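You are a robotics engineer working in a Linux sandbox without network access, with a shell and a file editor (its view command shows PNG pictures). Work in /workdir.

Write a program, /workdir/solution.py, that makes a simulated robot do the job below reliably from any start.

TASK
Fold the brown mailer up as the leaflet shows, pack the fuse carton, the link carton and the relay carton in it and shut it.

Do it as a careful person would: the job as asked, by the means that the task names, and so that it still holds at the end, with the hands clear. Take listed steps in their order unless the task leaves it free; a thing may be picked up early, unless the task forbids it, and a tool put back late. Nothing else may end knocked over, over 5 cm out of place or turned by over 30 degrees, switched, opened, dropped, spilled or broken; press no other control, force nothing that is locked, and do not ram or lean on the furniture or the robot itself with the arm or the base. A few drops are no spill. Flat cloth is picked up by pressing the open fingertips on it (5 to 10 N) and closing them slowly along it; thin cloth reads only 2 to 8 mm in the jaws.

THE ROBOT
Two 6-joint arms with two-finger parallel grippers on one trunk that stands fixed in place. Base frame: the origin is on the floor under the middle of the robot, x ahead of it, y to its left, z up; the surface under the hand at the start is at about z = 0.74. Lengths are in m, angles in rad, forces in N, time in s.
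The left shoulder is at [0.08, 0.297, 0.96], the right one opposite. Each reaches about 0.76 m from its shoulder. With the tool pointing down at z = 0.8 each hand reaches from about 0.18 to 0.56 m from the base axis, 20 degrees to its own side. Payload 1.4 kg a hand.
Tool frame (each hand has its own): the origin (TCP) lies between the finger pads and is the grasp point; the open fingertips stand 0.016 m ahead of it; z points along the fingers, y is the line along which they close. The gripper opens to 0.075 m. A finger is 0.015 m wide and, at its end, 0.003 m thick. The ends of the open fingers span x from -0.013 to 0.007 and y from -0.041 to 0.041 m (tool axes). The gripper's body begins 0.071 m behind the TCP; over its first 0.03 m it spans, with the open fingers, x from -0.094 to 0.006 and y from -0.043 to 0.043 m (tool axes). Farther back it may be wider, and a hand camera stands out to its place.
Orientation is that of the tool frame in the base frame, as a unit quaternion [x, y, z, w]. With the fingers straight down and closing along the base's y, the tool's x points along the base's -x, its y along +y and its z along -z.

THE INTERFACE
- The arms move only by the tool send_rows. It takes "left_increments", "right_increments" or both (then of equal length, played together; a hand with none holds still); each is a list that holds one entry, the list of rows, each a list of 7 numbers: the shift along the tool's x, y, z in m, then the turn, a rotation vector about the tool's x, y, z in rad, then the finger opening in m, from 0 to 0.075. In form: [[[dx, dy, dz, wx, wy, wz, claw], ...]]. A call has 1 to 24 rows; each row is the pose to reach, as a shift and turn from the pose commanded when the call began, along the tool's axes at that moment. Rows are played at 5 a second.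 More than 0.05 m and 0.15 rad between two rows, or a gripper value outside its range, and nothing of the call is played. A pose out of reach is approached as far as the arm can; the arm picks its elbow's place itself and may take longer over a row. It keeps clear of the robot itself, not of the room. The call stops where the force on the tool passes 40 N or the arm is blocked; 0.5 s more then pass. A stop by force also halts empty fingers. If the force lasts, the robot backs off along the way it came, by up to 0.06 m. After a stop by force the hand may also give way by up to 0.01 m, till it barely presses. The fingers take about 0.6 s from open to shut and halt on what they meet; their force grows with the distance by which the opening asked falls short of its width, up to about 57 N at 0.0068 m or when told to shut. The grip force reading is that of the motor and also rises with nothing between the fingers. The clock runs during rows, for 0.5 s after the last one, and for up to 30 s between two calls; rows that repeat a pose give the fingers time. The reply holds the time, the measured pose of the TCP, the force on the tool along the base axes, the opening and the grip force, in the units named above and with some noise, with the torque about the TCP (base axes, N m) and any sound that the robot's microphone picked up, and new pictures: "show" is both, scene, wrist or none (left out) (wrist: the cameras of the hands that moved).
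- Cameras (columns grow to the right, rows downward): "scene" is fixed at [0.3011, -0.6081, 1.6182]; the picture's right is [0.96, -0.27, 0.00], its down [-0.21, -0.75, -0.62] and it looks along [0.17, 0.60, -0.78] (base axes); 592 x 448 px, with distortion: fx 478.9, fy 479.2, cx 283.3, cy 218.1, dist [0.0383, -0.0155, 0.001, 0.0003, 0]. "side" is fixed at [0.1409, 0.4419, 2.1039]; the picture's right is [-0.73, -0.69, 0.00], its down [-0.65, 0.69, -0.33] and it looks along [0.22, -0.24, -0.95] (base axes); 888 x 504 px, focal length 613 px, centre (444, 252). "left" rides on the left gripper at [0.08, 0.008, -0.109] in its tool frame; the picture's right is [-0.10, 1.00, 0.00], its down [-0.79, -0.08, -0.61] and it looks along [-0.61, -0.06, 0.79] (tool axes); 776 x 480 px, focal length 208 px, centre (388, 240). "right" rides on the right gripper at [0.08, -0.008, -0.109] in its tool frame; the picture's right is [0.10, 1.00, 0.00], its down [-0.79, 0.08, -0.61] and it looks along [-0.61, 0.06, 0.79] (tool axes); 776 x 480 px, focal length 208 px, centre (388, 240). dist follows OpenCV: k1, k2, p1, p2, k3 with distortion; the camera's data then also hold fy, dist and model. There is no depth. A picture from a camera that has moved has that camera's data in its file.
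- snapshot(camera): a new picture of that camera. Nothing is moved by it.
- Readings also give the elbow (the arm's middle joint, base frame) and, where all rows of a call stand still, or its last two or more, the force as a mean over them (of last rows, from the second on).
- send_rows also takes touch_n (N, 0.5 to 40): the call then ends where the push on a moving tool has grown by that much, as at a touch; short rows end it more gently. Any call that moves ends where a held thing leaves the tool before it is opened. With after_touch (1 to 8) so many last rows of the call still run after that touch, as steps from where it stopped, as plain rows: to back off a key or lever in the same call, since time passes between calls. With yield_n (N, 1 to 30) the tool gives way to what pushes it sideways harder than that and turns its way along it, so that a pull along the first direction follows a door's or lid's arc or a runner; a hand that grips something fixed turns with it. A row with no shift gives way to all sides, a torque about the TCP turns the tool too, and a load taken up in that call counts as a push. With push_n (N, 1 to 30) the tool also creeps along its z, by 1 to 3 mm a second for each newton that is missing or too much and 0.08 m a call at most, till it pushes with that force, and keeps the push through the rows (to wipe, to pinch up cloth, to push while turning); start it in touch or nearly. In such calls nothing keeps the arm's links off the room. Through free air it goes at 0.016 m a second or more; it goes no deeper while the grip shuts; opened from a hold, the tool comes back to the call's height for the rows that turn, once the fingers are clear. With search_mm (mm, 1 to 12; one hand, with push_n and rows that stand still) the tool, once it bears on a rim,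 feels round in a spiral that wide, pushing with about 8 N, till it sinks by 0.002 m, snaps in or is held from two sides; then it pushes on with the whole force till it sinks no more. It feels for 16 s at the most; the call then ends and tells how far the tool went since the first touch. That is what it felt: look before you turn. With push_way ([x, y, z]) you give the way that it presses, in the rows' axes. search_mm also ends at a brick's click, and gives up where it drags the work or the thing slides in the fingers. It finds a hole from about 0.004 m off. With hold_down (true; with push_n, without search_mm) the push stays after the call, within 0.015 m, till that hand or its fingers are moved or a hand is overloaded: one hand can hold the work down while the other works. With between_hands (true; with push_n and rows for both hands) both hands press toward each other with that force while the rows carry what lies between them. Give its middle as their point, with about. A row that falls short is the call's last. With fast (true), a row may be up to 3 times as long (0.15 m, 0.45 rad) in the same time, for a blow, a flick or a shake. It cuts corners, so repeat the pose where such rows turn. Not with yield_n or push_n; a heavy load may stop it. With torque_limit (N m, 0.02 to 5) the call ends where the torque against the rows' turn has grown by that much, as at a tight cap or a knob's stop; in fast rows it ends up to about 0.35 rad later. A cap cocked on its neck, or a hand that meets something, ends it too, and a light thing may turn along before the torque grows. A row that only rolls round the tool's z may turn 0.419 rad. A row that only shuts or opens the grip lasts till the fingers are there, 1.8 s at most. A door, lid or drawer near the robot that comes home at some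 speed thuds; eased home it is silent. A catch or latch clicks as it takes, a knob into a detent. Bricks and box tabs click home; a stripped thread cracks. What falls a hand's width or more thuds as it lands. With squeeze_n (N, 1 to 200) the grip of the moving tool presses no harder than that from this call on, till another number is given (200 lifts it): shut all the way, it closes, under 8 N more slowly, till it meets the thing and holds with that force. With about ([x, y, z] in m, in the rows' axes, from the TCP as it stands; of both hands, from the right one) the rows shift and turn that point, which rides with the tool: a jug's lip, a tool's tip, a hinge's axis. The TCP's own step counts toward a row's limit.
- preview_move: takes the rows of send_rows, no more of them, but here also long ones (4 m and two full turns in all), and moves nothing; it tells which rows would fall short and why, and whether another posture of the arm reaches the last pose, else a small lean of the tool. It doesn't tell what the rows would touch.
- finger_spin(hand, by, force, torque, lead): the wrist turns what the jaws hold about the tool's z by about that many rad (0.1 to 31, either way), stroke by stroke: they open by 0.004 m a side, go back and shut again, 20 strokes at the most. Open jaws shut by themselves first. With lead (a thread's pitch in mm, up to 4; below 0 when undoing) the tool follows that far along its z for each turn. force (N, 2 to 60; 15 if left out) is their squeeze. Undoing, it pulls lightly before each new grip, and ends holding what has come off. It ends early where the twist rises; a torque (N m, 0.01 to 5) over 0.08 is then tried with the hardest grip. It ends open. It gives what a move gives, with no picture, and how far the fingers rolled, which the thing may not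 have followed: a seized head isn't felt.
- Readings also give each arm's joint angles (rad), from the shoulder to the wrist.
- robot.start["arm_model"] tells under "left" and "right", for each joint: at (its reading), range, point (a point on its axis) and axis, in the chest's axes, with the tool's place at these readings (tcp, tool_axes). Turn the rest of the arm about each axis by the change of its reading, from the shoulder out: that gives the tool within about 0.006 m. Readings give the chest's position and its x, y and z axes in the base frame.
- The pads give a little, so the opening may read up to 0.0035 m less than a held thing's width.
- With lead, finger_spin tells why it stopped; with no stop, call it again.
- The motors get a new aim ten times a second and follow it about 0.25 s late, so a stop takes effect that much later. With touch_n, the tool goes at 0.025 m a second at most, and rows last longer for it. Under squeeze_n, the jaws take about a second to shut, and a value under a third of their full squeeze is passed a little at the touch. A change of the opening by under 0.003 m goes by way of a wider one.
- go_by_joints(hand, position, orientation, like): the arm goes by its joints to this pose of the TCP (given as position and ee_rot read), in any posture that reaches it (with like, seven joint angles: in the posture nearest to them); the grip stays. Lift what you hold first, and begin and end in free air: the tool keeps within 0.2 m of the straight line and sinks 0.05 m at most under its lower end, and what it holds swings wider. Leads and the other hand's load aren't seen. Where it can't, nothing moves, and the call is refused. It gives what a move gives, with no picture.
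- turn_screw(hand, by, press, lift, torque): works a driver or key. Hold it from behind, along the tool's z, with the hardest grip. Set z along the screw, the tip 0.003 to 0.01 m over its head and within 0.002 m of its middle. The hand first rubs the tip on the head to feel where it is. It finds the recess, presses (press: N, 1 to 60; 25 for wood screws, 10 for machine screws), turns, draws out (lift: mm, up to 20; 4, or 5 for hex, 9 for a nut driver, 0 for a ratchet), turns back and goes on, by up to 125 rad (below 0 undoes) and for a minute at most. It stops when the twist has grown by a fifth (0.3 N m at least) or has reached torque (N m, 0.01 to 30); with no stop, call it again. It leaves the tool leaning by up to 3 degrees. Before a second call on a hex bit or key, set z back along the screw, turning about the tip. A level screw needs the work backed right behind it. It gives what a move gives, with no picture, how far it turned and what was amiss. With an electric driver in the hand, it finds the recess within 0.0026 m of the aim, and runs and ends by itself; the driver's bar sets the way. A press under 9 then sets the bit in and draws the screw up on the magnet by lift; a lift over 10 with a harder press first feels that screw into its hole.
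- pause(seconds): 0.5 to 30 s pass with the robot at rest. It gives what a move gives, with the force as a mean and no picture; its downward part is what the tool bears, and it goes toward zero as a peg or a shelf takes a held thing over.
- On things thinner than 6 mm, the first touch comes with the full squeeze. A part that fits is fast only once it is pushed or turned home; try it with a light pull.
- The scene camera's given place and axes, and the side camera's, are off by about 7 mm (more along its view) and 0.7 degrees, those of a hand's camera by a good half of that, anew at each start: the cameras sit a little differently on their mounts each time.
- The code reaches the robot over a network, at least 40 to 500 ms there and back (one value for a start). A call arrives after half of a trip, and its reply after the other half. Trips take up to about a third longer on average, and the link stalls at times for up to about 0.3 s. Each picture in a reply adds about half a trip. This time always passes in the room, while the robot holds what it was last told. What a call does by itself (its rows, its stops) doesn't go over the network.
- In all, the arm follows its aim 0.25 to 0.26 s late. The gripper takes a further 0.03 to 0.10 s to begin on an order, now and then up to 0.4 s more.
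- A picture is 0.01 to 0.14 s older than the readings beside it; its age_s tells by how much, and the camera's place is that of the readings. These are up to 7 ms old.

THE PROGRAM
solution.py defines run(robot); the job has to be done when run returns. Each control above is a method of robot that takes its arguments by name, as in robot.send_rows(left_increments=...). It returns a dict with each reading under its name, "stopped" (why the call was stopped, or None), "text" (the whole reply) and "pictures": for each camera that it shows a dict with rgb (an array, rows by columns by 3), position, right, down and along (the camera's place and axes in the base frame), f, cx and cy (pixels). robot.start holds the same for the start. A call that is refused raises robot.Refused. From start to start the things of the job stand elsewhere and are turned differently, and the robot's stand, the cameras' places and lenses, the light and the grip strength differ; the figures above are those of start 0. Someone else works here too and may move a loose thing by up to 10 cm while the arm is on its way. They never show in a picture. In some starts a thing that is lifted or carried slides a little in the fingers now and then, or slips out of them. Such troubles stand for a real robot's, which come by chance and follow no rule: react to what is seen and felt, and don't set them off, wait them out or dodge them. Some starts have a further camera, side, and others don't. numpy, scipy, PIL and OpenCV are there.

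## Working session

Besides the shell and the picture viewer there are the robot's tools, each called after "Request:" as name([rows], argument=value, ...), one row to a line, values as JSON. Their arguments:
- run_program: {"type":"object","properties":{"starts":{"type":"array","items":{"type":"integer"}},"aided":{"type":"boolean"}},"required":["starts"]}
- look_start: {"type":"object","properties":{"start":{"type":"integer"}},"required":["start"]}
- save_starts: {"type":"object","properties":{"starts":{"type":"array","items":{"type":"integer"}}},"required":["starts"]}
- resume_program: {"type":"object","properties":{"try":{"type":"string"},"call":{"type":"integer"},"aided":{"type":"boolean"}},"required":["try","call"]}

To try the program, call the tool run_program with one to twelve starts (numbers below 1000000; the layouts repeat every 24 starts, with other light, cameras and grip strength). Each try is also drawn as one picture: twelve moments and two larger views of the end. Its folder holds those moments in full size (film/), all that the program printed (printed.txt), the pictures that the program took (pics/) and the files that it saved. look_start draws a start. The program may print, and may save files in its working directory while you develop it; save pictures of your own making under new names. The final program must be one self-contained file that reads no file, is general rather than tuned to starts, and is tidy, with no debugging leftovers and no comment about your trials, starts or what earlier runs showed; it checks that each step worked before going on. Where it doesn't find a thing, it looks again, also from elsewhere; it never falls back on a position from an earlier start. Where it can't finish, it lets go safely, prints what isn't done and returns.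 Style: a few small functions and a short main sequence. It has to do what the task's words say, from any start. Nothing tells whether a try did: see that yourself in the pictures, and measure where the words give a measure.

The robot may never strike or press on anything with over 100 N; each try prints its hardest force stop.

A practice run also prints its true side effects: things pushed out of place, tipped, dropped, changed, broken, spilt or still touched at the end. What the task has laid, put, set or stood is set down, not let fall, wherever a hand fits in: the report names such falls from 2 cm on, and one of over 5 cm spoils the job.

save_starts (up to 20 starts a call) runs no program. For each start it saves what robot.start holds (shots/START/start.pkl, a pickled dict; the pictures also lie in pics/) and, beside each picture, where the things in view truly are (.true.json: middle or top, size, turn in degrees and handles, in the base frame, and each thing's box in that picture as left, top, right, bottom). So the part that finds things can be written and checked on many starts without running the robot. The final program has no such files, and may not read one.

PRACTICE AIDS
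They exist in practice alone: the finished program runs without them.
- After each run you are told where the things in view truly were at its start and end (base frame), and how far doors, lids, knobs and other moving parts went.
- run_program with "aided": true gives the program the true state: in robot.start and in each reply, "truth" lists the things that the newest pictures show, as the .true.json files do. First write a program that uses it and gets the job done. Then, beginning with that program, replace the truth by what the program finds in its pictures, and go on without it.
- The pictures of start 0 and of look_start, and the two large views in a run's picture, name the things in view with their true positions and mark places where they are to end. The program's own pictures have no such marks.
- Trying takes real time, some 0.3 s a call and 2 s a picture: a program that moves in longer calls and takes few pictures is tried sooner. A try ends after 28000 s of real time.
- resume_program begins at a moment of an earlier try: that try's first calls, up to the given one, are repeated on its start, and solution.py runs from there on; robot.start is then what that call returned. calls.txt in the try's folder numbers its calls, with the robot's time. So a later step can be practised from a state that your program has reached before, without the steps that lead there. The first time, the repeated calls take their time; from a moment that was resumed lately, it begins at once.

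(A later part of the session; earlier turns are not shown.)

Request:
run_program(starts=[0,1,2,3,4,5,6,7,8,9,10,11], aided=true)

```text
start 0: the program ran to its end; ended at 72 s after 62 calls; force stops 0; side effects: none; picture: runs/061_start0/film.png
truly, at the start (base frame, m): brown mailer middle [0.402, 0.108, 0.741], turned -116.0 degrees; fuse carton middle [0.311, 0.349, 0.754], turned 74.0 degrees; brown mailer inside top [0.406, 0.106, 0.743], turned -116.0 degrees; link carton middle [0.508, -0.333, 0.752], turned 77.0 degrees; relay carton middle [0.404, 0.368, 0.755], turned -100.0 degrees; brown mailer right front ear middle [0.267, 0.033, 0.741], turned to -0.0 degrees (shut 90.0, open 0.0); brown mailer right wall top middle [0.329, -0.045, 0.741], turned to 0.0 degrees (shut 90.0, open 0.0); brown mailer left front ear middle [0.377, 0.26, 0.741], turned to -0.0 degrees (shut 90.0, open 0.0); brown mailer right inner wall middle [0.314, -0.076, 0.741], turned to 0.0 degrees (shut 90.0, open 0.0); brown mailer right outer wall middle [0.344, -0.014, 0.741], turned to -0.0 degrees (shut 90.0, open 0.0); brown mailer front wall middle [0.321, 0.147, 0.741], turned to 0.0 degrees (shut 90.0, open 0.0); brown mailer left outer wall middle [0.461, 0.229, 0.741], turned to -0.0 degrees (shut 90.0, open 0.0); brown mailer right back ear middle [0.428, -0.045, 0.741], turned to 0.0 degrees (shut 90.0, open 0.0); brown mailer left wall top middle [0.476, 0.261, 0.741], turned to 0.0 degrees (shut 90.0, open 0.0); brown mailer left inner wall middle [0.491, 0.292, 0.741], turned to 0.0 degrees (shut 90.0, open 0.0); brown mailer back wall middle [0.484, 0.068, 0.741], turned to -0.0 degrees (shut 90.0, open 0.0)
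truly, at the end (base frame, m): brown mailer middle [0.402, 0.108, 0.741], turned -116.0 degrees; fuse carton middle [0.311, 0.349, 0.754], turned 74.0 degrees; brown mailer inside top [0.406, 0.106, 0.743], turned -116.0 degrees; link carton middle [0.508, -0.333, 0.752], turned 77.0 degrees; relay carton middle [0.404, 0.368, 0.755], turned -100.0 degrees; brown mailer left front ear middle [0.377, 0.26, 0.741], turned to -0.0 degrees (shut 90.0, open 0.0); brown mailer left inner wall middle [0.491, 0.292, 0.741], turned to 0.0 degrees (shut 90.0, open 0.0); brown mailer left wall top middle [0.476, 0.261, 0.741], turned to 0.0 degrees (shut 90.0, open 0.0); brown mailer left outer wall middle [0.461, 0.229, 0.741], turned to -0.0 degrees (shut 90.0, open 0.0); brown mailer front wall middle [0.321, 0.147, 0.741], turned to 0.0 degrees (shut 90.0, open 0.0); brown mailer right inner wall middle [0.314, -0.076, 0.741], turned to 0.0 degrees (shut 90.0, open 0.0); brown mailer left back ear middle [0.537, 0.183, 0.741], turned to 0.0 degrees (shut 90.0, open 0.0); brown mailer right wall top middle [0.329, -0.045, 0.741], turned to 0.0 degrees (shut 90.0, open 0.0); brown mailer right front ear middle [0.267, 0.033, 0.741], turned to -0.0 degrees (shut 90.0, open 0.0); brown mailer right back ear middle [0.428, -0.045, 0.741], turned to 0.0 degrees (shut 90.0, open 0.0); brown mailer back wall middle [0.484, 0.068, 0.741], turned to -0.0 degrees (shut 90.0, open 0.0)
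truly, parts that move: brown mailer right front ear turns from 90 (shut) to 0 (open) degrees: -0 at the start, -0 to -0 on the way, -0 at the end; brown mailer right wall top turns from 90 (shut) to 0 (open) degrees: 0 at the start, 0 to 0 on the way, 0 at the end; brown mailer left front ear turns from 90 (shut) to 0 (open) degrees: -0 at the start, -0 to -0 on the way, -0 at the end; brown mailer right inner wall turns from 90 (shut) to 0 (open) degrees: 0 at the start, 0 to 0 on the way, 0 at the end; brown mailer right outer wall turns from 90 (shut) to 0 (open) degrees: -0 at the start, -0 to -0 on the way, -0 at the end; brown mailer front wall turns from 90 (shut) to 0 (open) degrees: 0 at the start, 0 to 0 on the way, 0 at the end; brown mailer left outer wall turns from 90 (shut) to 0 (open) degrees: -0 at the start, -0 to -0 on the way, -0 at the end; brown mailer right back ear turns from 90 (shut) to 0 (open) degrees: 0 at the start, 0 to 0 on the way, 0 at the end

start 1: the program ran to its end; ended at 77 s after 62 calls; force stops 0; side effects: none; picture: runs/061_start1/film.png
truly, at the start (base frame, m): brown mailer middle [0.408, 0.05, 0.741], turned -85.0 degrees; fuse carton middle [0.682, 0.345, 0.754], turned 134.0 degrees; brown mailer inside top [0.412, 0.051, 0.743], turned -85.0 degrees; link carton middle [0.565, -0.184, 0.752], turned 76.0 degrees; relay carton middle [0.396, 0.428, 0.755], turned -178.0 degrees; brown mailer right front ear middle [0.33, -0.083, 0.741], turned to -0.0 degrees (shut 90.0, open 0.0); brown mailer left front ear middle [0.308, 0.168, 0.741], turned to -0.0 degrees (shut 90.0, open 0.0); brown mailer left inner wall middle [0.39, 0.254, 0.741], turned to 0.0 degrees (shut 90.0, open 0.0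); brown mailer left wall top middle [0.393, 0.219, 0.741], turned to 0.0 degrees (shut 90.0, open 0.0); brown mailer left outer wall middle [0.396, 0.185, 0.741], turned to -0.0 degrees (shut 90.0, open 0.0); brown mailer front wall middle [0.318, 0.042, 0.741], turned to 0.0 degrees (shut 90.0, open 0.0); brown mailer right outer wall middle [0.419, -0.084, 0.741], turned to -0.0 degrees (shut 90.0, open 0.0); brown mailer right wall top middle [0.422, -0.119, 0.741], turned to 0.0 degrees (shut 90.0, open 0.0); brown mailer right inner wall middle [0.425, -0.153, 0.741], turned to 0.0 degrees (shut 90.0, open 0.0); brown mailer left back ear middle [0.486, 0.184, 0.741], turned to 0.0 degrees (shut 90.0, open 0.0); brown mailer right back ear middle [0.507, -0.068, 0.741], turned to 0.0 degrees (shut 90.0, open 0.0)
truly, at the end (base frame, m): brown mailer middle [0.408, 0.05, 0.741], turned -85.0 degrees; fuse carton middle [0.682, 0.345, 0.754], turned 134.0 degrees; brown mailer inside top [0.412, 0.051, 0.743], turned -85.0 degrees; link carton middle [0.565, -0.184, 0.752], turned 76.0 degrees; relay carton middle [0.396, 0.428, 0.755], turned -178.0 degrees; brown mailer left inner wall middle [0.39, 0.254, 0.741], turned to 0.0 degrees (shut 90.0, open 0.0); brown mailer left wall top middle [0.393, 0.219, 0.741], turned to 0.0 degrees (shut 90.0, open 0.0); brown mailer left front ear middle [0.308, 0.168, 0.741], turned to -0.0 degrees (shut 90.0, open 0.0); brown mailer left outer wall middle [0.396, 0.185, 0.741], turned to -0.0 degrees (shut 90.0, open 0.0); brown mailer right inner wall middle [0.425, -0.153, 0.741], turned to 0.0 degrees (shut 90.0, open 0.0); brown mailer left back ear middle [0.486, 0.184, 0.741], turned to 0.0 degrees (shut 90.0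, open 0.0); brown mailer right wall top middle [0.422, -0.119, 0.741], turned to 0.0 degrees (shut 90.0, open 0.0); brown mailer right front ear middle [0.33, -0.083, 0.741], turned to -0.0 degrees (shut 90.0, open 0.0); brown mailer right outer wall middle [0.419, -0.084, 0.741], turned to -0.0 degrees (shut 90.0, open 0.0); brown mailer front wall middle [0.318, 0.042, 0.741], turned to 0.0 degrees (shut 90.0, open 0.0); brown mailer left lid wing middle [0.577, 0.181, 0.741], turned to 0.0 degrees (shut 90.0, open 0.0)
truly, parts that move: brown mailer right front ear turns from 90 (shut) to 0 (open) degrees: -0 at the start, -0 to -0 on the way, -0 at the end; brown mailer left front ear turns from 90 (shut) to 0 (open) degrees: -0 at the start, -0 to -0 on the way, -0 at the end; brown mailer left inner wall turns from 90 (shut) to 0 (open) degrees: 0 at the start, 0 to 0 on the way, 0 at the end; brown mailer left wall top turns from 90 (shut) to 0 (open) degrees: 0 at the start, 0 to 0 on the way, 0 at the end; brown mailer left outer wall turns from 90 (shut) to 0 (open) degrees: -0 at the start, -0 to -0 on the way, -0 at the end; brown mailer front wall turns from 90 (shut) to 0 (open) degrees: 0 at the start, 0 to 0 on the way, 0 at the end; brown mailer right outer wall turns from 90 (shut) to 0 (open) degrees: -0 at the start, -0 to -0 on the way, -0 at the end; brown mailer right wall top turns from 90 (shut) to 0 (open) degrees: 0 at the start, 0 to 0 on the way, 0 at the end

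start 2: the program ran to its end; ended at 83 s after 62 calls; force stops 0; side effects: none; picture: runs/061_start2/film.png
truly, at the start (base frame, m): brown mailer middle [0.465, -0.159, 0.741], turned 36.0 degrees; fuse carton middle [0.461, 0.355, 0.754], turned 167.0 degrees; brown mailer inside top [0.463, -0.156, 0.743], turned 36.0 degrees; link carton middle [0.507, -0.381, 0.752], turned 100.0 degrees; relay carton middle [0.352, 0.233, 0.755], turned 105.0 degrees; brown mailer left outer wall middle [0.356, -0.239, 0.741], turned to -0.0 degrees (shut 90.0, open 0.0); brown mailer left back ear middle [0.311, -0.161, 0.741], turned to 0.0 degrees (shut 90.0, open 0.0); brown mailer left wall top middle [0.328, -0.259, 0.741], turned to -0.0 degrees (shut 90.0, open 0.0); brown mailer tuck flap middle [0.309, 0.055, 0.741], turned to -0.0 degrees (shut 90.0, open 0.0); brown mailer left inner wall middle [0.3, -0.279, 0.741], turned to 0.0 degrees (shut 90.0, open 0.0); brown mailer left front ear middle [0.415, -0.305, 0.741], turned to -0.0 degrees (shut 90.0, open 0.0); brown mailer back wall middle [0.412, -0.086, 0.741], turned to -0.0 degrees (shut 90.0, open 0.0); brown mailer left lid wing middle [0.266, -0.081, 0.741], turned to 0.0 degrees (shut 90.0, open 0.0); brown mailer lid middle [0.36, -0.014, 0.741], turned to -0.0 degrees (shut 90.0, open 0.0); brown mailer right lid wing middle [0.452, 0.054, 0.741], turned to 0.0 degrees (shut 90.0, open 0.0); brown mailer front wall middle [0.518, -0.232, 0.741], turned to 0.0 degrees (shut 90.0, open 0.0)
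truly, at the end (base frame, m): brown mailer middle [0.465, -0.159, 0.741], turned 36.0 degrees; fuse carton middle [0.461, 0.355, 0.754], turned 167.0 degrees; brown mailer inside top [0.463, -0.156, 0.743], turned 36.0 degrees; link carton middle [0.507, -0.381, 0.752], turned 100.0 degrees; relay carton middle [0.352, 0.233, 0.755], turned 105.0 degrees; brown mailer left inner wall middle [0.3, -0.279, 0.741], turned to 0.0 degrees (shut 90.0, open 0.0); brown mailer left wall top middle [0.328, -0.259, 0.741], turned to -0.0 degrees (shut 90.0, open 0.0); brown mailer left front ear middle [0.415, -0.305, 0.741], turned to -0.0 degrees (shut 90.0, open 0.0); brown mailer left outer wall middle [0.356, -0.239, 0.741], turned to -0.0 degrees (shut 90.0, open 0.0); brown mailer left back ear middle [0.311, -0.161, 0.741], turned to 0.0 degrees (shut 90.0, open 0.0); brown mailer front wall middle [0.518, -0.232, 0.741], turned to 0.0 degrees (shut 90.0, open 0.0); brown mailer left lid wing middle [0.266, -0.081, 0.741], turned to 0.0 degrees (shut 90.0, open 0.0); brown mailer back wall middle [0.412, -0.086, 0.741], turned to -0.0 degrees (shut 90.0, open 0.0); brown mailer tuck flap middle [0.309, 0.055, 0.741], turned to -0.0 degrees (shut 90.0, open 0.0); brown mailer right lid wing middle [0.452, 0.054, 0.741], turned to 0.0 degrees (shut 90.0, open 0.0); brown mailer lid middle [0.36, -0.014, 0.741], turned to -0.0 degrees (shut 90.0, open 0.0)
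truly, parts that move: brown mailer left outer wall turns from 90 (shut) to 0 (open) degrees: -0 at the start, -0 to -0 on the way, -0 at the end; brown mailer left back ear turns from 90 (shut) to 0 (open) degrees: 0 at the start, 0 to 0 on the way, 0 at the end; brown mailer left wall top turns from 90 (shut) to 0 (open) degrees: -0 at the start, -0 to -0 on the way, -0 at the end; brown mailer tuck flap turns from 90 (shut) to 0 (open) degrees: -0 at the start, -0 to -0 on the way, -0 at the end; brown mailer left inner wall turns from 90 (shut) to 0 (open) degrees: 0 at the start, 0 to 0 on the way, 0 at the end; brown mailer left front ear turns from 90 (shut) to 0 (open) degrees: -0 at the start, -0 to -0 on the way, -0 at the end; brown mailer back wall turns from 90 (shut) to 0 (open) degrees: -0 at the start, -0 to -0 on the way, -0 at the end; brown mailer left lid wing turns from 90 (shut) to 0 (open) degrees: 0 at the start, 0 to 0 on the way, 0 at the end

start 3: the program ran to its end; ended at 88 s after 62 calls; force stops 0; side effects: none; picture: runs/061_start3/film.png
truly, at the start (base frame, m): brown mailer middle [0.526, -0.142, 0.741], turned 86.0 degrees; fuse carton middle [0.387, 0.174, 0.754], turned 133.0 degrees; brown mailer inside top [0.522, -0.141, 0.743], turned 86.0 degrees; link carton middle [0.449, -0.539, 0.752], turned -143.0 degrees; relay carton middle [0.591, 0.246, 0.755], turned 27.0 degrees; brown mailer left lid wing middle [0.339, -0.246, 0.741], turned to 0.0 degrees (shut 90.0, open 0.0); brown mailer lid middle [0.347, -0.13, 0.741], turned to -0.0 degrees (shut 90.0, open 0.0); brown mailer right lid wing middle [0.353, -0.015, 0.741], turned to 0.0 degrees (shut 90.0, open 0.0); brown mailer left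 back ear middle [0.429, -0.262, 0.741], turned to 0.0 degrees (shut 90.0, open 0.0); brown mailer tuck flap middle [0.261, -0.125, 0.741], turned to -0.0 degrees (shut 90.0, open 0.0); brown mailer back wall middle [0.435, -0.136, 0.741], turned to -0.0 degrees (shut 90.0, open 0.0); brown mailer right back ear middle [0.444, -0.01, 0.741], turned to 0.0 degrees (shut 90.0, open 0.0); brown mailer left outer wall middle [0.517, -0.276, 0.741], turned to -0.0 degrees (shut 90.0, open 0.0); brown mailer left wall top middle [0.515, -0.311, 0.741], turned to 0.0 degrees (shut 90.0, open 0.0); brown mailer right inner wall middle [0.538, 0.062, 0.741], turned to 0.0 degrees (shut 90.0, open 0.0); brown mailer right wall top middle [0.536, 0.028, 0.741], turned to 0.0 degrees (shut 90.0, open 0.0)
truly, at the end (base frame, m): brown mailer middle [0.526, -0.142, 0.741], turned 86.0 degrees; fuse carton middle [0.387, 0.174, 0.754], turned 133.0 degrees; brown mailer inside top [0.522, -0.141, 0.743], turned 86.0 degrees; link carton middle [0.449, -0.539, 0.752], turned -143.0 degrees; relay carton middle [0.591, 0.246, 0.755], turned 27.0 degrees; brown mailer left lid wing middle [0.339, -0.246, 0.741], turned to 0.0 degrees (shut 90.0, open 0.0); brown mailer left back ear middle [0.429, -0.262, 0.741], turned to 0.0 degrees (shut 90.0, open 0.0); brown mailer left inner wall middle [0.513, -0.345, 0.741], turned to 0.0 degrees (shut 90.0, open 0.0); brown mailer left wall top middle [0.515, -0.311, 0.741], turned to 0.0 degrees (shut 90.0, open 0.0); brown mailer left outer wall middle [0.517, -0.276, 0.741], turned to -0.0 degrees (shut 90.0, open 0.0); brown mailer lid middle [0.347, -0.13, 0.741], turned to -0.0 degrees (shut 90.0, open 0.0); brown mailer tuck flap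 middle [0.261, -0.125, 0.741], turned to -0.0 degrees (shut 90.0, open 0.0); brown mailer back wall middle [0.435, -0.136, 0.741], turned to -0.0 degrees (shut 90.0, open 0.0); brown mailer left front ear middle [0.607, -0.273, 0.741], turned to -0.0 degrees (shut 90.0, open 0.0); brown mailer right lid wing middle [0.353, -0.015, 0.741], turned to 0.0 degrees (shut 90.0, open 0.0); brown mailer front wall middle [0.616, -0.147, 0.741], turned to 0.0 degrees (shut 90.0, open 0.0)
truly, parts that move: brown mailer left lid wing turns from 90 (shut) to 0 (open) degrees: 0 at the start, 0 to 0 on the way, 0 at the end; brown mailer lid turns from 90 (shut) to 0 (open) degrees: -0 at the start, -0 to -0 on the way, -0 at the end; brown mailer right lid wing turns from 90 (shut) to 0 (open) degrees: 0 at the start, 0 to 0 on the way, 0 at the end; brown mailer left back ear turns from 90 (shut) to 0 (open) degrees: 0 at the start, 0 to 0 on the way, 0 at the end; brown mailer tuck flap turns from 90 (shut) to 0 (open) degrees: -0 at the start, -0 to -0 on the way, -0 at the end; brown mailer back wall turns from 90 (shut) to 0 (open) degrees: -0 at the start, -0 to -0 on the way, -0 at the end; brown mailer right back ear turns from 90 (shut) to 0 (open) degrees: 0 at the start, 0 to 0 on the way, 0 at the end; brown mailer left outer wall turns from 90 (shut) to 0 (open) degrees: -0 at the start, -0 to -0 on the way, -0 at the end

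start 4: the program ran to its end; ended at 105 s after 62 calls; force stops 0; side effects: none; picture: runs/061_start4/film.png
truly, at the start (base frame, m): brown mailer middle [0.526, -0.055, 0.741], turned 145.0 degrees; fuse carton middle [0.503, 0.199, 0.754], turned -69.0 degrees; brown mailer inside top [0.524, -0.058, 0.743], turned 145.0 degrees; link carton middle [0.604, -0.403, 0.752], turned 178.0 degrees; relay carton middle [0.351, 0.305, 0.755], turned -78.0 degrees; brown mailer right lid wing middle [0.328, -0.135, 0.741], turned to 0.0 degrees (shut 90.0, open 0.0); brown mailer right inner wall middle [0.36, 0.064, 0.741], turned to 0.0 degrees (shut 90.0, open 0.0); brown mailer right wall top middle [0.388, 0.044, 0.741], turned to 0.0 degrees (shut 90.0, open 0.0); brown mailer right back ear middle [0.372, -0.054, 0.741], turned to 0.0 degrees (shut 90.0, open 0.0); brown mailer right front ear middle [0.475, 0.091, 0.741], turned to -0.0 degrees (shut 90.0, open 0.0); brown mailer right outer wall middle [0.416, 0.024, 0.741], turned to -0.0 degrees (shut 90.0, open 0.0); brown mailer lid middle [0.422, -0.201, 0.741], turned to -0.0 degrees (shut 90.0, open 0.0); brown mailer tuck flap middle [0.373, -0.27, 0.741], turned to -0.0 degrees (shut 90.0, open 0.0); brown mailer back wall middle [0.474, -0.128, 0.741], turned to -0.0 degrees (shut 90.0, open 0.0); brown mailer left lid wing middle [0.516, -0.268, 0.741], turned to 0.0 degrees (shut 90.0, open 0.0); brown mailer front wall middle [0.579, 0.019, 0.741], turned to 0.0 degrees (shut 90.0, open 0.0)
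truly, at the end (base frame, m): brown mailer middle [0.526, -0.055, 0.741], turned 145.0 degrees; fuse carton middle [0.503, 0.199, 0.754], turned -69.0 degrees; brown mailer inside top [0.524, -0.058, 0.743], turned 145.0 degrees; link carton middle [0.604, -0.403, 0.752], turned 178.0 degrees; relay carton middle [0.351, 0.305, 0.755], turned -78.0 degrees; brown mailer tuck flap middle [0.373, -0.27, 0.741], turned to -0.0 degrees (shut 90.0, open 0.0); brown mailer lid middle [0.422, -0.201, 0.741], turned to -0.0 degrees (shut 90.0, open 0.0); brown mailer left lid wing middle [0.516, -0.268, 0.741], turned to 0.0 degrees (shut 90.0, open 0.0); brown mailer right lid wing middle [0.328, -0.135, 0.741], turned to 0.0 degrees (shut 90.0, open 0.0); brown mailer back wall middle [0.474, -0.128, 0.741], turned to -0.0 degrees (shut 90.0, open 0.0); brown mailer right inner wall middle [0.36, 0.064, 0.741], turned to 0.0 degrees (shut 90.0, open 0.0); brown mailer left back ear middle [0.578, -0.2, 0.741], turned to 0.0 degrees (shut 90.0, open 0.0); brown mailer right back ear middle [0.372, -0.054, 0.741], turned to 0.0 degrees (shut 90.0, open 0.0); brown mailer right front ear middle [0.475, 0.091, 0.741], turned to -0.0 degrees (shut 90.0, open 0.0); brown mailer right wall top middle [0.388, 0.044, 0.741], turned to 0.0 degrees (shut 90.0, open 0.0); brown mailer right outer wall middle [0.416, 0.024, 0.741], turned to -0.0 degrees (shut 90.0, open 0.0)
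truly, parts that move: brown mailer right lid wing turns from 90 (shut) to 0 (open) degrees: 0 at the start, 0 to 0 on the way, 0 at the end; brown mailer right inner wall turns from 90 (shut) to 0 (open) degrees: 0 at the start, 0 to 0 on the way, 0 at the end; brown mailer right wall top turns from 90 (shut) to 0 (open) degrees: 0 at the start, 0 to 0 on the way, 0 at the end; brown mailer right back ear turns from 90 (shut) to 0 (open) degrees: 0 at the start, 0 to 0 on the way, 0 at the end; brown mailer right front ear turns from 90 (shut) to 0 (open) degrees: -0 at the start, -0 to -0 on the way, -0 at the end; brown mailer right outer wall turns from 90 (shut) to 0 (open) degrees: -0 at the start, -0 to -0 on the way, -0 at the end; brown mailer lid turns from 90 (shut) to 0 (open) degrees: -0 at the start, -0 to -0 on the way, -0 at the end; brown mailer tuck flap turns from 90 (shut) to 0 (open) degrees: -0 at the start, -0 to -0 on the way, -0 at the end

start 5: the program ran to its end; ended at 76 s after 62 calls; force stops 0; side effects: none; picture: runs/061_start5/film.png
truly, at the start (base frame, m): brown mailer middle [0.525, 0.057, 0.741], turned 75.0 degrees; fuse carton middle [0.427, 0.364, 0.754], turned 167.0 degrees; brown mailer inside top [0.522, 0.058, 0.743], turned 75.0 degrees; link carton middle [0.402, -0.235, 0.752], turned -168.0 degrees; relay carton middle [0.574, 0.366, 0.755], turned -50.0 degrees; brown mailer left lid wing middle [0.322, -0.009, 0.741], turned to 0.0 degrees (shut 90.0, open 0.0); brown mailer right lid wing middle [0.381, 0.214, 0.741], turned to 0.0 degrees (shut 90.0, open 0.0); brown mailer left back ear middle [0.407, -0.043, 0.741], turned to 0.0 degrees (shut 90.0, open 0.0); brown mailer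 right back ear middle [0.471, 0.201, 0.741], turned to 0.0 degrees (shut 90.0, open 0.0); brown mailer tuck flap middle [0.269, 0.124, 0.741], turned to -0.0 degrees (shut 90.0, open 0.0); brown mailer lid middle [0.352, 0.102, 0.741], turned to -0.0 degrees (shut 90.0, open 0.0); brown mailer back wall middle [0.438, 0.08, 0.741], turned to -0.0 degrees (shut 90.0, open 0.0); brown mailer left wall top middle [0.482, -0.108, 0.741], turned to 0.0 degrees (shut 90.0, open 0.0); brown mailer left inner wall middle [0.473, -0.141, 0.741], turned to 0.0 degrees (shut 90.0, open 0.0); brown mailer left outer wall middle [0.491, -0.074, 0.741], turned to -0.0 degrees (shut 90.0, open 0.0); brown mailer right wall top middle [0.569, 0.221, 0.741], turned to 0.0 degrees (shut 90.0, open 0.0)
truly, at the end (base frame, m): brown mailer middle [0.525, 0.057, 0.741], turned 75.0 degrees; fuse carton middle [0.427, 0.364, 0.754], turned 167.0 degrees; brown mailer inside top [0.522, 0.058, 0.743], turned 75.0 degrees; link carton middle [0.402, -0.235, 0.752], turned -168.0 degrees; relay carton middle [0.574, 0.366, 0.755], turned -50.0 degrees; brown mailer right lid wing middle [0.381, 0.214, 0.741], turned to 0.0 degrees (shut 90.0, open 0.0); brown mailer right back ear middle [0.471, 0.201, 0.741], turned to 0.0 degrees (shut 90.0, open 0.0); brown mailer tuck flap middle [0.269, 0.124, 0.741], turned to -0.0 degrees (shut 90.0, open 0.0); brown mailer lid middle [0.352, 0.102, 0.741], turned to -0.0 degrees (shut 90.0, open 0.0); brown mailer left inner wall middle [0.473, -0.141, 0.741], turned to 0.0 degrees (shut 90.0, open 0.0); brown mailer right inner wall middle [0.578, 0.254, 0.741], turned to 0.0 degrees (shut 90.0, open 0.0); brown mailer right wall top middle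 [0.569, 0.221, 0.741], turned to 0.0 degrees (shut 90.0, open 0.0); brown mailer left wall top middle [0.482, -0.108, 0.741], turned to 0.0 degrees (shut 90.0, open 0.0); brown mailer right outer wall middle [0.56, 0.187, 0.741], turned to -0.0 degrees (shut 90.0, open 0.0); brown mailer back wall middle [0.438, 0.08, 0.741], turned to -0.0 degrees (shut 90.0, open 0.0); brown mailer left back ear middle [0.407, -0.043, 0.741], turned to 0.0 degrees (shut 90.0, open 0.0)
truly, parts that move: brown mailer left lid wing turns from 90 (shut) to 0 (open) degrees: 0 at the start, 0 to 0 on the way, 0 at the end; brown mailer right lid wing turns from 90 (shut) to 0 (open) degrees: 0 at the start, 0 to 0 on the way, 0 at the end; brown mailer left back ear turns from 90 (shut) to 0 (open) degrees: 0 at the start, 0 to 0 on the way, 0 at the end; brown mailer right back ear turns from 90 (shut) to 0 (open) degrees: 0 at the start, 0 to 0 on the way, 0 at the end; brown mailer tuck flap turns from 90 (shut) to 0 (open) degrees: -0 at the start, -0 to -0 on the way, -0 at the end; brown mailer lid turns from 90 (shut) to 0 (open) degrees: -0 at the start, -0 to -0 on the way, -0 at the end; brown mailer back wall turns from 90 (shut) to 0 (open) degrees: -0 at the start, -0 to -0 on the way, -0 at the end; brown mailer left wall top turns from 90 (shut) to 0 (open) degrees: 0 at the start, 0 to 0 on the way, 0 at the end

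start 6: the program ran to its end; ended at 96 s after 62 calls; force stops 0; side effects: none; picture: runs/061_start6/film.png
truly, at the start (base frame, m): brown mailer middle [0.479, 0.099, 0.741], turned -147.0 degrees; fuse carton middle [0.374, 0.313, 0.754], turned -170.0 degrees; brown mailer inside top [0.481, 0.095, 0.743], turned -147.0 degrees; link carton middle [0.296, -0.139, 0.752], turned 170.0 degrees; relay carton middle [0.62, 0.388, 0.755], turned -73.0 degrees; brown mailer right inner wall middle [0.309, -0.014, 0.741], turned to 0.0 degrees (shut 90.0, open 0.0); brown mailer right wall top middle [0.337, 0.005, 0.741], turned to 0.0 degrees (shut 90.0, open 0.0); brown mailer right outer wall middle [0.366, 0.024, 0.741], turned to -0.0 degrees (shut 90.0, open 0.0); brown mailer right front ear middle [0.324, 0.104, 0.741], turned to -0.0 degrees (shut 90.0, open 0.0); brown mailer right back ear middle [0.423, -0.045, 0.741], turned to 0.0 degrees (shut 90.0, open 0.0); brown mailer right lid wing middle [0.482, -0.115, 0.741], turned to 0.0 degrees (shut 90.0, open 0.0); brown mailer front wall middle [0.429, 0.174, 0.741], turned to 0.0 degrees (shut 90.0, open 0.0); brown mailer back wall middle [0.529, 0.023, 0.741], turned to -0.0 degrees (shut 90.0, open 0.0); brown mailer left front ear middle [0.535, 0.243, 0.741], turned to -0.0 degrees (shut 90.0, open 0.0); brown mailer lid middle [0.578, -0.051, 0.741], turned to -0.0 degrees (shut 90.0, open 0.0); brown mailer left outer wall middle [0.591, 0.173, 0.741], turned to -0.0 degrees (shut 90.0, open 0.0)
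truly, at the end (base frame, m): brown mailer middle [0.479, 0.099, 0.741], turned -147.0 degrees; fuse carton middle [0.374, 0.313, 0.754], turned -170.0 degrees; brown mailer inside top [0.481, 0.095, 0.743], turned -147.0 degrees; link carton middle [0.296, -0.139, 0.752], turned 170.0 degrees; relay carton middle [0.62, 0.388, 0.755], turned -73.0 degrees; brown mailer front wall middle [0.429, 0.174, 0.741], turned to 0.0 degrees (shut 90.0, open 0.0); brown mailer right front ear middle [0.324, 0.104, 0.741], turned to -0.0 degrees (shut 90.0, open 0.0); brown mailer left front ear middle [0.535, 0.243, 0.741], turned to -0.0 degrees (shut 90.0, open 0.0); brown mailer right lid wing middle [0.482, -0.115, 0.741], turned to 0.0 degrees (shut 90.0, open 0.0); brown mailer right outer wall middle [0.366, 0.024, 0.741], turned to -0.0 degrees (shut 90.0, open 0.0); brown mailer left outer wall middle [0.591, 0.173, 0.741], turned to -0.0 degrees (shut 90.0, open 0.0); brown mailer right back ear middle [0.423, -0.045, 0.741], turned to 0.0 degrees (shut 90.0, open 0.0); brown mailer right inner wall middle [0.309, -0.014, 0.741], turned to 0.0 degrees (shut 90.0, open 0.0); brown mailer right wall top middle [0.337, 0.005, 0.741], turned to 0.0 degrees (shut 90.0, open 0.0); brown mailer left wall top middle [0.62, 0.193, 0.741], turned to 0.0 degrees (shut 90.0, open 0.0); brown mailer left inner wall middle [0.649, 0.211, 0.741], turned to 0.0 degrees (shut 90.0, open 0.0)
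truly, parts that move: brown mailer right inner wall turns from 90 (shut) to 0 (open) degrees: 0 at the start, 0 to 0 on the way, 0 at the end; brown mailer right wall top turns from 90 (shut) to 0 (open) degrees: 0 at the start, 0 to 0 on the way, 0 at the end; brown mailer right outer wall turns from 90 (shut) to 0 (open) degrees: -0 at the start, -0 to -0 on the way, -0 at the end; brown mailer right front ear turns from 90 (shut) to 0 (open) degrees: -0 at the start, -0 to -0 on the way, -0 at the end; brown mailer right back ear turns from 90 (shut) to 0 (open) degrees: 0 at the start, 0 to 0 on the way, 0 at the end; brown mailer right lid wing turns from 90 (shut) to 0 (open) degrees: 0 at the start, 0 to 0 on the way, 0 at the end; brown mailer front wall turns from 90 (shut) to 0 (open) degrees: 0 at the start, 0 to 0 on the way, 0 at the end; brown mailer back wall turns from 90 (shut) to 0 (open) degrees: -0 at the start, -0 to -0 on the way, -0 at the end

start 7: the program ran to its end; ended at 74 s after 62 calls; force stops 0; side effects: none; picture: runs/061_start7/film.png
truly, at the start (base frame, m): brown mailer middle [0.374, -0.05, 0.741], turned -87.0 degrees; fuse carton middle [0.298, 0.295, 0.754], turned -63.0 degrees; brown mailer inside top [0.378, -0.05, 0.743], turned -87.0 degrees; link carton middle [0.342, -0.398, 0.752], turned 152.0 degrees; relay carton middle [0.579, 0.19, 0.755], turned 87.0 degrees; brown mailer right outer wall middle [0.381, -0.185, 0.741], turned to -0.0 degrees (shut 90.0, open 0.0); brown mailer right wall top middle [0.383, -0.22, 0.741], turned to 0.0 degrees (shut 90.0, open 0.0); brown mailer left wall top middle [0.366, 0.119, 0.741], turned to 0.0 degrees (shut 90.0, open 0.0); brown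 mailer left outer wall middle [0.368, 0.085, 0.741], turned to -0.0 degrees (shut 90.0, open 0.0); brown mailer left front ear middle [0.279, 0.071, 0.741], turned to -0.0 degrees (shut 90.0, open 0.0); brown mailer right front ear middle [0.292, -0.181, 0.741], turned to -0.0 degrees (shut 90.0, open 0.0); brown mailer left inner wall middle [0.364, 0.154, 0.741], turned to 0.0 degrees (shut 90.0, open 0.0); brown mailer right inner wall middle [0.385, -0.254, 0.741], turned to 0.0 degrees (shut 90.0, open 0.0); brown mailer right back ear middle [0.47, -0.172, 0.741], turned to 0.0 degrees (shut 90.0, open 0.0); brown mailer left back ear middle [0.457, 0.08, 0.741], turned to 0.0 degrees (shut 90.0, open 0.0); brown mailer front wall middle [0.284, -0.055, 0.741], turned to 0.0 degrees (shut 90.0, open 0.0)
truly, at the end (base frame, m): brown mailer middle [0.374, -0.05, 0.741], turned -87.0 degrees; fuse carton middle [0.298, 0.295, 0.754], turned -63.0 degrees; brown mailer inside top [0.378, -0.05, 0.743], turned -87.0 degrees; link carton middle [0.342, -0.398, 0.752], turned 152.0 degrees; relay carton middle [0.579, 0.19, 0.755], turned 87.0 degrees; brown mailer right inner wall middle [0.385, -0.254, 0.741], turned to 0.0 degrees (shut 90.0, open 0.0); brown mailer right wall top middle [0.383, -0.22, 0.741], turned to 0.0 degrees (shut 90.0, open 0.0); brown mailer right front ear middle [0.292, -0.181, 0.741], turned to -0.0 degrees (shut 90.0, open 0.0); brown mailer right outer wall middle [0.381, -0.185, 0.741], turned to -0.0 degrees (shut 90.0, open 0.0); brown mailer left inner wall middle [0.364, 0.154, 0.741], turned to 0.0 degrees (shut 90.0, open 0.0); brown mailer left wall top middle [0.366, 0.119, 0.741], turned to 0.0 degrees (shut 90.0,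 open 0.0); brown mailer right back ear middle [0.47, -0.172, 0.741], turned to 0.0 degrees (shut 90.0, open 0.0); brown mailer left outer wall middle [0.368, 0.085, 0.741], turned to -0.0 degrees (shut 90.0, open 0.0); brown mailer left front ear middle [0.279, 0.071, 0.741], turned to -0.0 degrees (shut 90.0, open 0.0); brown mailer front wall middle [0.284, -0.055, 0.741], turned to 0.0 degrees (shut 90.0, open 0.0); brown mailer left back ear middle [0.457, 0.08, 0.741], turned to 0.0 degrees (shut 90.0, open 0.0)
truly, parts that move: brown mailer right outer wall turns from 90 (shut) to 0 (open) degrees: -0 at the start, -0 to -0 on the way, -0 at the end; brown mailer right wall top turns from 90 (shut) to 0 (open) degrees: 0 at the start, 0 to 0 on the way, 0 at the end; brown mailer left wall top turns from 90 (shut) to 0 (open) degrees: 0 at the start, 0 to 0 on the way, 0 at the end; brown mailer left outer wall turns from 90 (shut) to 0 (open) degrees: -0 at the start, -0 to -0 on the way, -0 at the end; brown mailer left front ear turns from 90 (shut) to 0 (open) degrees: -0 at the start, -0 to -0 on the way, -0 at the end; brown mailer right front ear turns from 90 (shut) to 0 (open) degrees: -0 at the start, -0 to -0 on the way, -0 at the end; brown mailer left inner wall turns from 90 (shut) to 0 (open) degrees: 0 at the start, 0 to 0 on the way, 0 at the end; brown mailer right inner wall turns from 90 (shut) to 0 (open) degrees: 0 at the start, 0 to 0 on the way, 0 at the end

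start 8: the program ran to its end; ended at 83 s after 62 calls; force stops 0; side effects: none; picture: runs/061_start8/film.png
truly, at the start (base frame, m): brown mailer middle [0.417, -0.091, 0.741], turned -111.0 degrees; fuse carton middle [0.49, 0.317, 0.754], turned 81.0 degrees; brown mailer inside top [0.421, -0.093, 0.743], turned -111.0 degrees; link carton middle [0.429, -0.424, 0.752], turned 53.0 degrees; relay carton middle [0.385, 0.239, 0.755], turned -139.0 degrees; brown mailer right front ear middle [0.288, -0.176, 0.741], turned to -0.0 degrees (shut 90.0, open 0.0); brown mailer right outer wall middle [0.368, -0.217, 0.741], turned to -0.0 degrees (shut 90.0, open 0.0); brown mailer right wall top middle [0.355, -0.25, 0.741], turned to 0.0 degrees (shut 90.0, open 0.0); brown mailer front wall middle [0.333, -0.059, 0.741], turned to 0.0 degrees (shut 90.0, open 0.0); brown mailer right inner wall middle [0.343, -0.282, 0.741], turned to 0.0 degrees (shut 90.0, open 0.0); brown mailer left front ear middle [0.38, 0.059, 0.741], turned to -0.0 degrees (shut 90.0, open 0.0); brown mailer right back ear middle [0.454, -0.241, 0.741], turned to 0.0 degrees (shut 90.0, open 0.0); brown mailer left wall top middle [0.479, 0.067, 0.741], turned to 0.0 degrees (shut 90.0, open 0.0); brown mailer back wall middle [0.501, -0.124, 0.741], turned to -0.0 degrees (shut 90.0, open 0.0); brown mailer left inner wall middle [0.491, 0.099, 0.741], turned to 0.0 degrees (shut 90.0, open 0.0); brown mailer left outer wall middle [0.466, 0.034, 0.741], turned to -0.0 degrees (shut 90.0, open 0.0)
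truly, at the end (base frame, m): brown mailer middle [0.417, -0.091, 0.741], turned -111.0 degrees; fuse carton middle [0.49, 0.317, 0.754], turned 81.0 degrees; brown mailer inside top [0.421, -0.093, 0.743], turned -111.0 degrees; link carton middle [0.429, -0.424, 0.752], turned 53.0 degrees; relay carton middle [0.385, 0.239, 0.755], turned -139.0 degrees; brown mailer right inner wall middle [0.343, -0.282, 0.741], turned to 0.0 degrees (shut 90.0, open 0.0); brown mailer right wall top middle [0.355, -0.25, 0.741], turned to 0.0 degrees (shut 90.0, open 0.0); brown mailer right outer wall middle [0.368, -0.217, 0.741], turned to -0.0 degrees (shut 90.0, open 0.0); brown mailer right front ear middle [0.288, -0.176, 0.741], turned to -0.0 degrees (shut 90.0, open 0.0); brown mailer right back ear middle [0.454, -0.241, 0.741], turned to 0.0 degrees (shut 90.0, open 0.0); brown mailer right lid wing middle [0.543, -0.264, 0.741], turned to 0.0 degrees (shut 90.0, open 0.0); brown mailer front wall middle [0.333, -0.059, 0.741], turned to 0.0 degrees (shut 90.0, open 0.0); brown mailer back wall middle [0.501, -0.124, 0.741], turned to -0.0 degrees (shut 90.0, open 0.0); brown mailer left front ear middle [0.38, 0.059, 0.741], turned to -0.0 degrees (shut 90.0, open 0.0); brown mailer left inner wall middle [0.491, 0.099, 0.741], turned to 0.0 degrees (shut 90.0, open 0.0); brown mailer left wall top middle [0.479, 0.067, 0.741], turned to 0.0 degrees (shut 90.0, open 0.0)
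truly, parts that move: brown mailer right front ear turns from 90 (shut) to 0 (open) degrees: -0 at the start, -0 to -0 on the way, -0 at the end; brown mailer right outer wall turns from 90 (shut) to 0 (open) degrees: -0 at the start, -0 to -0 on the way, -0 at the end; brown mailer right wall top turns from 90 (shut) to 0 (open) degrees: 0 at the start, 0 to 0 on the way, 0 at the end; brown mailer front wall turns from 90 (shut) to 0 (open) degrees: 0 at the start, 0 to 0 on the way, 0 at the end; brown mailer right inner wall turns from 90 (shut) to 0 (open) degrees: 0 at the start, 0 to 0 on the way, 0 at the end; brown mailer left front ear turns from 90 (shut) to 0 (open) degrees: -0 at the start, -0 to -0 on the way, -0 at the end; brown mailer right back ear turns from 90 (shut) to 0 (open) degrees: 0 at the start, 0 to 0 on the way, 0 at the end; brown mailer left wall top turns from 90 (shut) to 0 (open) degrees: 0 at the start, 0 to 0 on the way, 0 at the end

start 9: the program ran to its end; ended at 90 s after 62 calls; force stops 0; side effects: none; picture: runs/061_start9/film.png
truly, at the start (base frame, m): brown mailer middle [0.512, -0.004, 0.741], turned 155.0 degrees; fuse carton middle [0.562, 0.26, 0.754], turned -122.0 degrees; brown mailer inside top [0.51, -0.007, 0.743], turned 155.0 degrees; link carton middle [0.574, -0.313, 0.752], turned 36.0 degrees; relay carton middle [0.39, 0.201, 0.755], turned 35.0 degrees; brown mailer right lid wing middle [0.331, -0.118, 0.741], turned to 0.0 degrees (shut 90.0, open 0.0); brown mailer right back ear middle [0.36, -0.031, 0.741], turned to 0.0 degrees (shut 90.0, open 0.0); brown mailer lid middle [0.436, -0.166, 0.741], turned to -0.0 degrees (shut 90.0, open 0.0); brown mailer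 tuck flap middle [0.4, -0.243, 0.741], turned to -0.0 degrees (shut 90.0, open 0.0); brown mailer back wall middle [0.473, -0.086, 0.741], turned to -0.0 degrees (shut 90.0, open 0.0); brown mailer right outer wall middle [0.389, 0.054, 0.741], turned to -0.0 degrees (shut 90.0, open 0.0); brown mailer right wall top middle [0.358, 0.068, 0.741], turned to -0.0 degrees (shut 90.0, open 0.0); brown mailer right inner wall middle [0.327, 0.083, 0.741], turned to -0.0 degrees (shut 90.0, open 0.0); brown mailer left lid wing middle [0.54, -0.216, 0.741], turned to 0.0 degrees (shut 90.0, open 0.0); brown mailer left back ear middle [0.588, -0.138, 0.741], turned to 0.0 degrees (shut 90.0, open 0.0); brown mailer right front ear middle [0.435, 0.131, 0.741], turned to -0.0 degrees (shut 90.0, open 0.0)
truly, at the end (base frame, m): brown mailer middle [0.512, -0.004, 0.741], turned 155.0 degrees; fuse carton middle [0.562, 0.26, 0.754], turned -122.0 degrees; brown mailer inside top [0.51, -0.007, 0.743], turned 155.0 degrees; link carton middle [0.574, -0.313, 0.752], turned 36.0 degrees; relay carton middle [0.39, 0.201, 0.755], turned 35.0 degrees; brown mailer tuck flap middle [0.4, -0.243, 0.741], turned to -0.0 degrees (shut 90.0, open 0.0); brown mailer lid middle [0.436, -0.166, 0.741], turned to -0.0 degrees (shut 90.0, open 0.0); brown mailer right lid wing middle [0.331, -0.118, 0.741], turned to 0.0 degrees (shut 90.0, open 0.0); brown mailer right front ear middle [0.435, 0.131, 0.741], turned to -0.0 degrees (shut 90.0, open 0.0); brown mailer left lid wing middle [0.54, -0.216, 0.741], turned to 0.0 degrees (shut 90.0, open 0.0); brown mailer right inner wall middle [0.327, 0.083, 0.741], turned to -0.0 degrees (shut 90.0, open 0.0); brown mailer right wall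 top middle [0.358, 0.068, 0.741], turned to -0.0 degrees (shut 90.0, open 0.0); brown mailer right outer wall middle [0.389, 0.054, 0.741], turned to -0.0 degrees (shut 90.0, open 0.0); brown mailer back wall middle [0.473, -0.086, 0.741], turned to -0.0 degrees (shut 90.0, open 0.0); brown mailer right back ear middle [0.36, -0.031, 0.741], turned to 0.0 degrees (shut 90.0, open 0.0); brown mailer left back ear middle [0.588, -0.138, 0.741], turned to 0.0 degrees (shut 90.0, open 0.0)
truly, parts that move: brown mailer right lid wing turns from 90 (shut) to 0 (open) degrees: 0 at the start, 0 to 0 on the way, 0 at the end; brown mailer right back ear turns from 90 (shut) to 0 (open) degrees: 0 at the start, 0 to 0 on the way, 0 at the end; brown mailer lid turns from 90 (shut) to 0 (open) degrees: -0 at the start, -0 to -0 on the way, -0 at the end; brown mailer tuck flap turns from 90 (shut) to 0 (open) degrees: -0 at the start, -0 to -0 on the way, -0 at the end; brown mailer back wall turns from 90 (shut) to 0 (open) degrees: -0 at the start, -0 to -0 on the way, -0 at the end; brown mailer right outer wall turns from 90 (shut) to 0 (open) degrees: -0 at the start, -0 to -0 on the way, -0 at the end; brown mailer right wall top turns from 90 (shut) to 0 (open) degrees: -0 at the start, -0 to -0 on the way, -0 at the end; brown mailer right inner wall turns from 90 (shut) to 0 (open) degrees: -0 at the start, -0 to -0 on the way, -0 at the end

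start 10: the program ran to its end; ended at 74 s after 62 calls; force stops 0; side effects: none; picture: runs/061_start10/film.png
truly, at the start (base frame, m): brown mailer middle [0.446, -0.085, 0.741], turned -64.0 degrees; fuse carton middle [0.38, 0.196, 0.754], turned 23.0 degrees; brown mailer inside top [0.449, -0.084, 0.743], turned -64.0 degrees; link carton middle [0.479, -0.504, 0.752], turned -21.0 degrees; relay carton middle [0.515, 0.193, 0.755], turned -168.0 degrees; brown mailer left front ear middle [0.311, -0.01, 0.741], turned to -0.0 degrees (shut 90.0, open 0.0); brown mailer left inner wall middle [0.358, 0.099, 0.741], turned to 0.0 degrees (shut 90.0, open 0.0); brown mailer left wall top middle [0.373, 0.068, 0.741], turned to 0.0 degrees (shut 90.0, open 0.0); brown mailer left outer wall middle [0.388, 0.036, 0.741], turned to -0.0 degrees (shut 90.0, open 0.0); brown mailer right front ear middle [0.42, -0.238, 0.741], turned to -0.0 degrees (shut 90.0, open 0.0); brown mailer front wall middle [0.364, -0.124, 0.741], turned to 0.0 degrees (shut 90.0, open 0.0); brown mailer left back ear middle [0.472, 0.067, 0.741], turned to 0.0 degrees (shut 90.0, open 0.0); brown mailer right outer wall middle [0.504, -0.207, 0.741], turned to -0.0 degrees (shut 90.0, open 0.0); brown mailer right wall top middle [0.519, -0.239, 0.741], turned to 0.0 degrees (shut 90.0, open 0.0); brown mailer right inner wall middle [0.534, -0.27, 0.741], turned to 0.0 degrees (shut 90.0, open 0.0); brown mailer back wall middle [0.528, -0.046, 0.741], turned to -0.0 degrees (shut 90.0, open 0.0)
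truly, at the end (base frame, m): brown mailer middle [0.446, -0.085, 0.741], turned -64.0 degrees; fuse carton middle [0.38, 0.196, 0.754], turned 23.0 degrees; brown mailer inside top [0.449, -0.084, 0.743], turned -64.0 degrees; link carton middle [0.479, -0.504, 0.752], turned -21.0 degrees; relay carton middle [0.515, 0.193, 0.755], turned -168.0 degrees; brown mailer right front ear middle [0.42, -0.238, 0.741], turned to -0.0 degrees (shut 90.0, open 0.0); brown mailer front wall middle [0.364, -0.124, 0.741], turned to 0.0 degrees (shut 90.0, open 0.0); brown mailer right inner wall middle [0.534, -0.27, 0.741], turned to 0.0 degrees (shut 90.0, open 0.0); brown mailer right wall top middle [0.519, -0.239, 0.741], turned to 0.0 degrees (shut 90.0, open 0.0); brown mailer right outer wall middle [0.504, -0.207, 0.741], turned to -0.0 degrees (shut 90.0, open 0.0); brown mailer left inner wall middle [0.358, 0.099, 0.741], turned to 0.0 degrees (shut 90.0, open 0.0); brown mailer left wall top middle [0.373, 0.068, 0.741], turned to 0.0 degrees (shut 90.0, open 0.0); brown mailer left outer wall middle [0.388, 0.036, 0.741], turned to -0.0 degrees (shut 90.0, open 0.0); brown mailer left back ear middle [0.472, 0.067, 0.741], turned to 0.0 degrees (shut 90.0, open 0.0); brown mailer right back ear middle [0.581, -0.161, 0.741], turned to 0.0 degrees (shut 90.0, open 0.0); brown mailer left front ear middle [0.311, -0.01, 0.741], turned to -0.0 degrees (shut 90.0, open 0.0)
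truly, parts that move: brown mailer left front ear turns from 90 (shut) to 0 (open) degrees: -0 at the start, -0 to -0 on the way, -0 at the end; brown mailer left inner wall turns from 90 (shut) to 0 (open) degrees: 0 at the start, 0 to 0 on the way, 0 at the end; brown mailer left wall top turns from 90 (shut) to 0 (open) degrees: 0 at the start, 0 to 0 on the way, 0 at the end; brown mailer left outer wall turns from 90 (shut) to 0 (open) degrees: -0 at the start, -0 to -0 on the way, -0 at the end; brown mailer right front ear turns from 90 (shut) to 0 (open) degrees: -0 at the start, -0 to -0 on the way, -0 at the end; brown mailer front wall turns from 90 (shut) to 0 (open) degrees: 0 at the start, 0 to 0 on the way, 0 at the end; brown mailer left back ear turns from 90 (shut) to 0 (open) degrees: 0 at the start, 0 to 0 on the way, 0 at the end; brown mailer right outer wall turns from 90 (shut) to 0 (open) degrees: -0 at the start, -0 to -0 on the way, -0 at the end

start 11: the program ran to its end; ended at 97 s after 62 calls; force stops 0; side effects: none; picture: runs/061_start11/film.png
truly, at the start (base frame, m): brown mailer middle [0.48, 0.016, 0.741], turned 171.0 degrees; fuse carton middle [0.378, 0.247, 0.754], turned 160.0 degrees; brown mailer inside top [0.48, 0.012, 0.743], turned 171.0 degrees; link carton middle [0.46, -0.346, 0.752], turned -41.0 degrees; relay carton middle [0.433, 0.361, 0.755], turned -155.0 degrees; brown mailer right lid wing middle [0.338, -0.143, 0.741], turned to 0.0 degrees (shut 90.0, open 0.0); brown mailer right front ear middle [0.37, 0.124, 0.741], turned to -0.0 degrees (shut 90.0, open 0.0); brown mailer right back ear middle [0.341, -0.052, 0.741], turned to 0.0 degrees (shut 90.0, open 0.0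); brown mailer right outer wall middle [0.347, 0.038, 0.741], turned to -0.0 degrees (shut 90.0, open 0.0); brown mailer right wall top middle [0.313, 0.043, 0.741], turned to -0.0 degrees (shut 90.0, open 0.0); brown mailer lid middle [0.452, -0.161, 0.741], turned to -0.0 degrees (shut 90.0, open 0.0); brown mailer right inner wall middle [0.279, 0.049, 0.741], turned to -0.0 degrees (shut 90.0, open 0.0); brown mailer back wall middle [0.466, -0.073, 0.741], turned to -0.0 degrees (shut 90.0, open 0.0); brown mailer front wall middle [0.495, 0.105, 0.741], turned to 0.0 degrees (shut 90.0, open 0.0); brown mailer tuck flap middle [0.438, -0.245, 0.741], turned to -0.0 degrees (shut 90.0, open 0.0); brown mailer left lid wing middle [0.565, -0.18, 0.741], turned to 0.0 degrees (shut 90.0, open 0.0)
truly, at the end (base frame, m): brown mailer middle [0.48, 0.016, 0.741], turned 171.0 degrees; fuse carton middle [0.378, 0.247, 0.754], turned 160.0 degrees; brown mailer inside top [0.48, 0.012, 0.743], turned 171.0 degrees; link carton middle [0.46, -0.346, 0.752], turned -41.0 degrees; relay carton middle [0.433, 0.361, 0.755], turned -155.0 degrees; brown mailer tuck flap middle [0.438, -0.245, 0.741], turned to -0.0 degrees (shut 90.0, open 0.0); brown mailer right lid wing middle [0.338, -0.143, 0.741], turned to 0.0 degrees (shut 90.0, open 0.0); brown mailer lid middle [0.452, -0.161, 0.741], turned to -0.0 degrees (shut 90.0, open 0.0); brown mailer right front ear middle [0.37, 0.124, 0.741], turned to -0.0 degrees (shut 90.0, open 0.0); brown mailer left lid wing middle [0.565, -0.18, 0.741], turned to 0.0 degrees (shut 90.0, open 0.0); brown mailer right back ear middle [0.341, -0.052, 0.741], turned to 0.0 degrees (shut 90.0, open 0.0); brown mailer right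 inner wall middle [0.279, 0.049, 0.741], turned to -0.0 degrees (shut 90.0, open 0.0); brown mailer front wall middle [0.495, 0.105, 0.741], turned to 0.0 degrees (shut 90.0, open 0.0); brown mailer right wall top middle [0.313, 0.043, 0.741], turned to -0.0 degrees (shut 90.0, open 0.0); brown mailer back wall middle [0.466, -0.073, 0.741], turned to -0.0 degrees (shut 90.0, open 0.0); brown mailer right outer wall middle [0.347, 0.038, 0.741], turned to -0.0 degrees (shut 90.0, open 0.0)
truly, parts that move: brown mailer right lid wing turns from 90 (shut) to 0 (open) degrees: 0 at the start, 0 to 0 on the way, 0 at the end; brown mailer right front ear turns from 90 (shut) to 0 (open) degrees: -0 at the start, -0 to -0 on the way, -0 at the end; brown mailer right back ear turns from 90 (shut) to 0 (open) degrees: 0 at the start, 0 to 0 on the way, 0 at the end; brown mailer right outer wall turns from 90 (shut) to 0 (open) degrees: -0 at the start, -0 to -0 on the way, -0 at the end; brown mailer right wall top turns from 90 (shut) to 0 (open) degrees: -0 at the start, -0 to -0 on the way, -0 at the end; brown mailer lid turns from 90 (shut) to 0 (open) degrees: -0 at the start, -0 to -0 on the way, -0 at the end; brown mailer right inner wall turns from 90 (shut) to 0 (open) degrees: -0 at the start, -0 to -0 on the way, -0 at the end; brown mailer back wall turns from 90 (shut) to 0 (open) degrees: -0 at the start, -0 to -0 on the way, -0 at the end
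```

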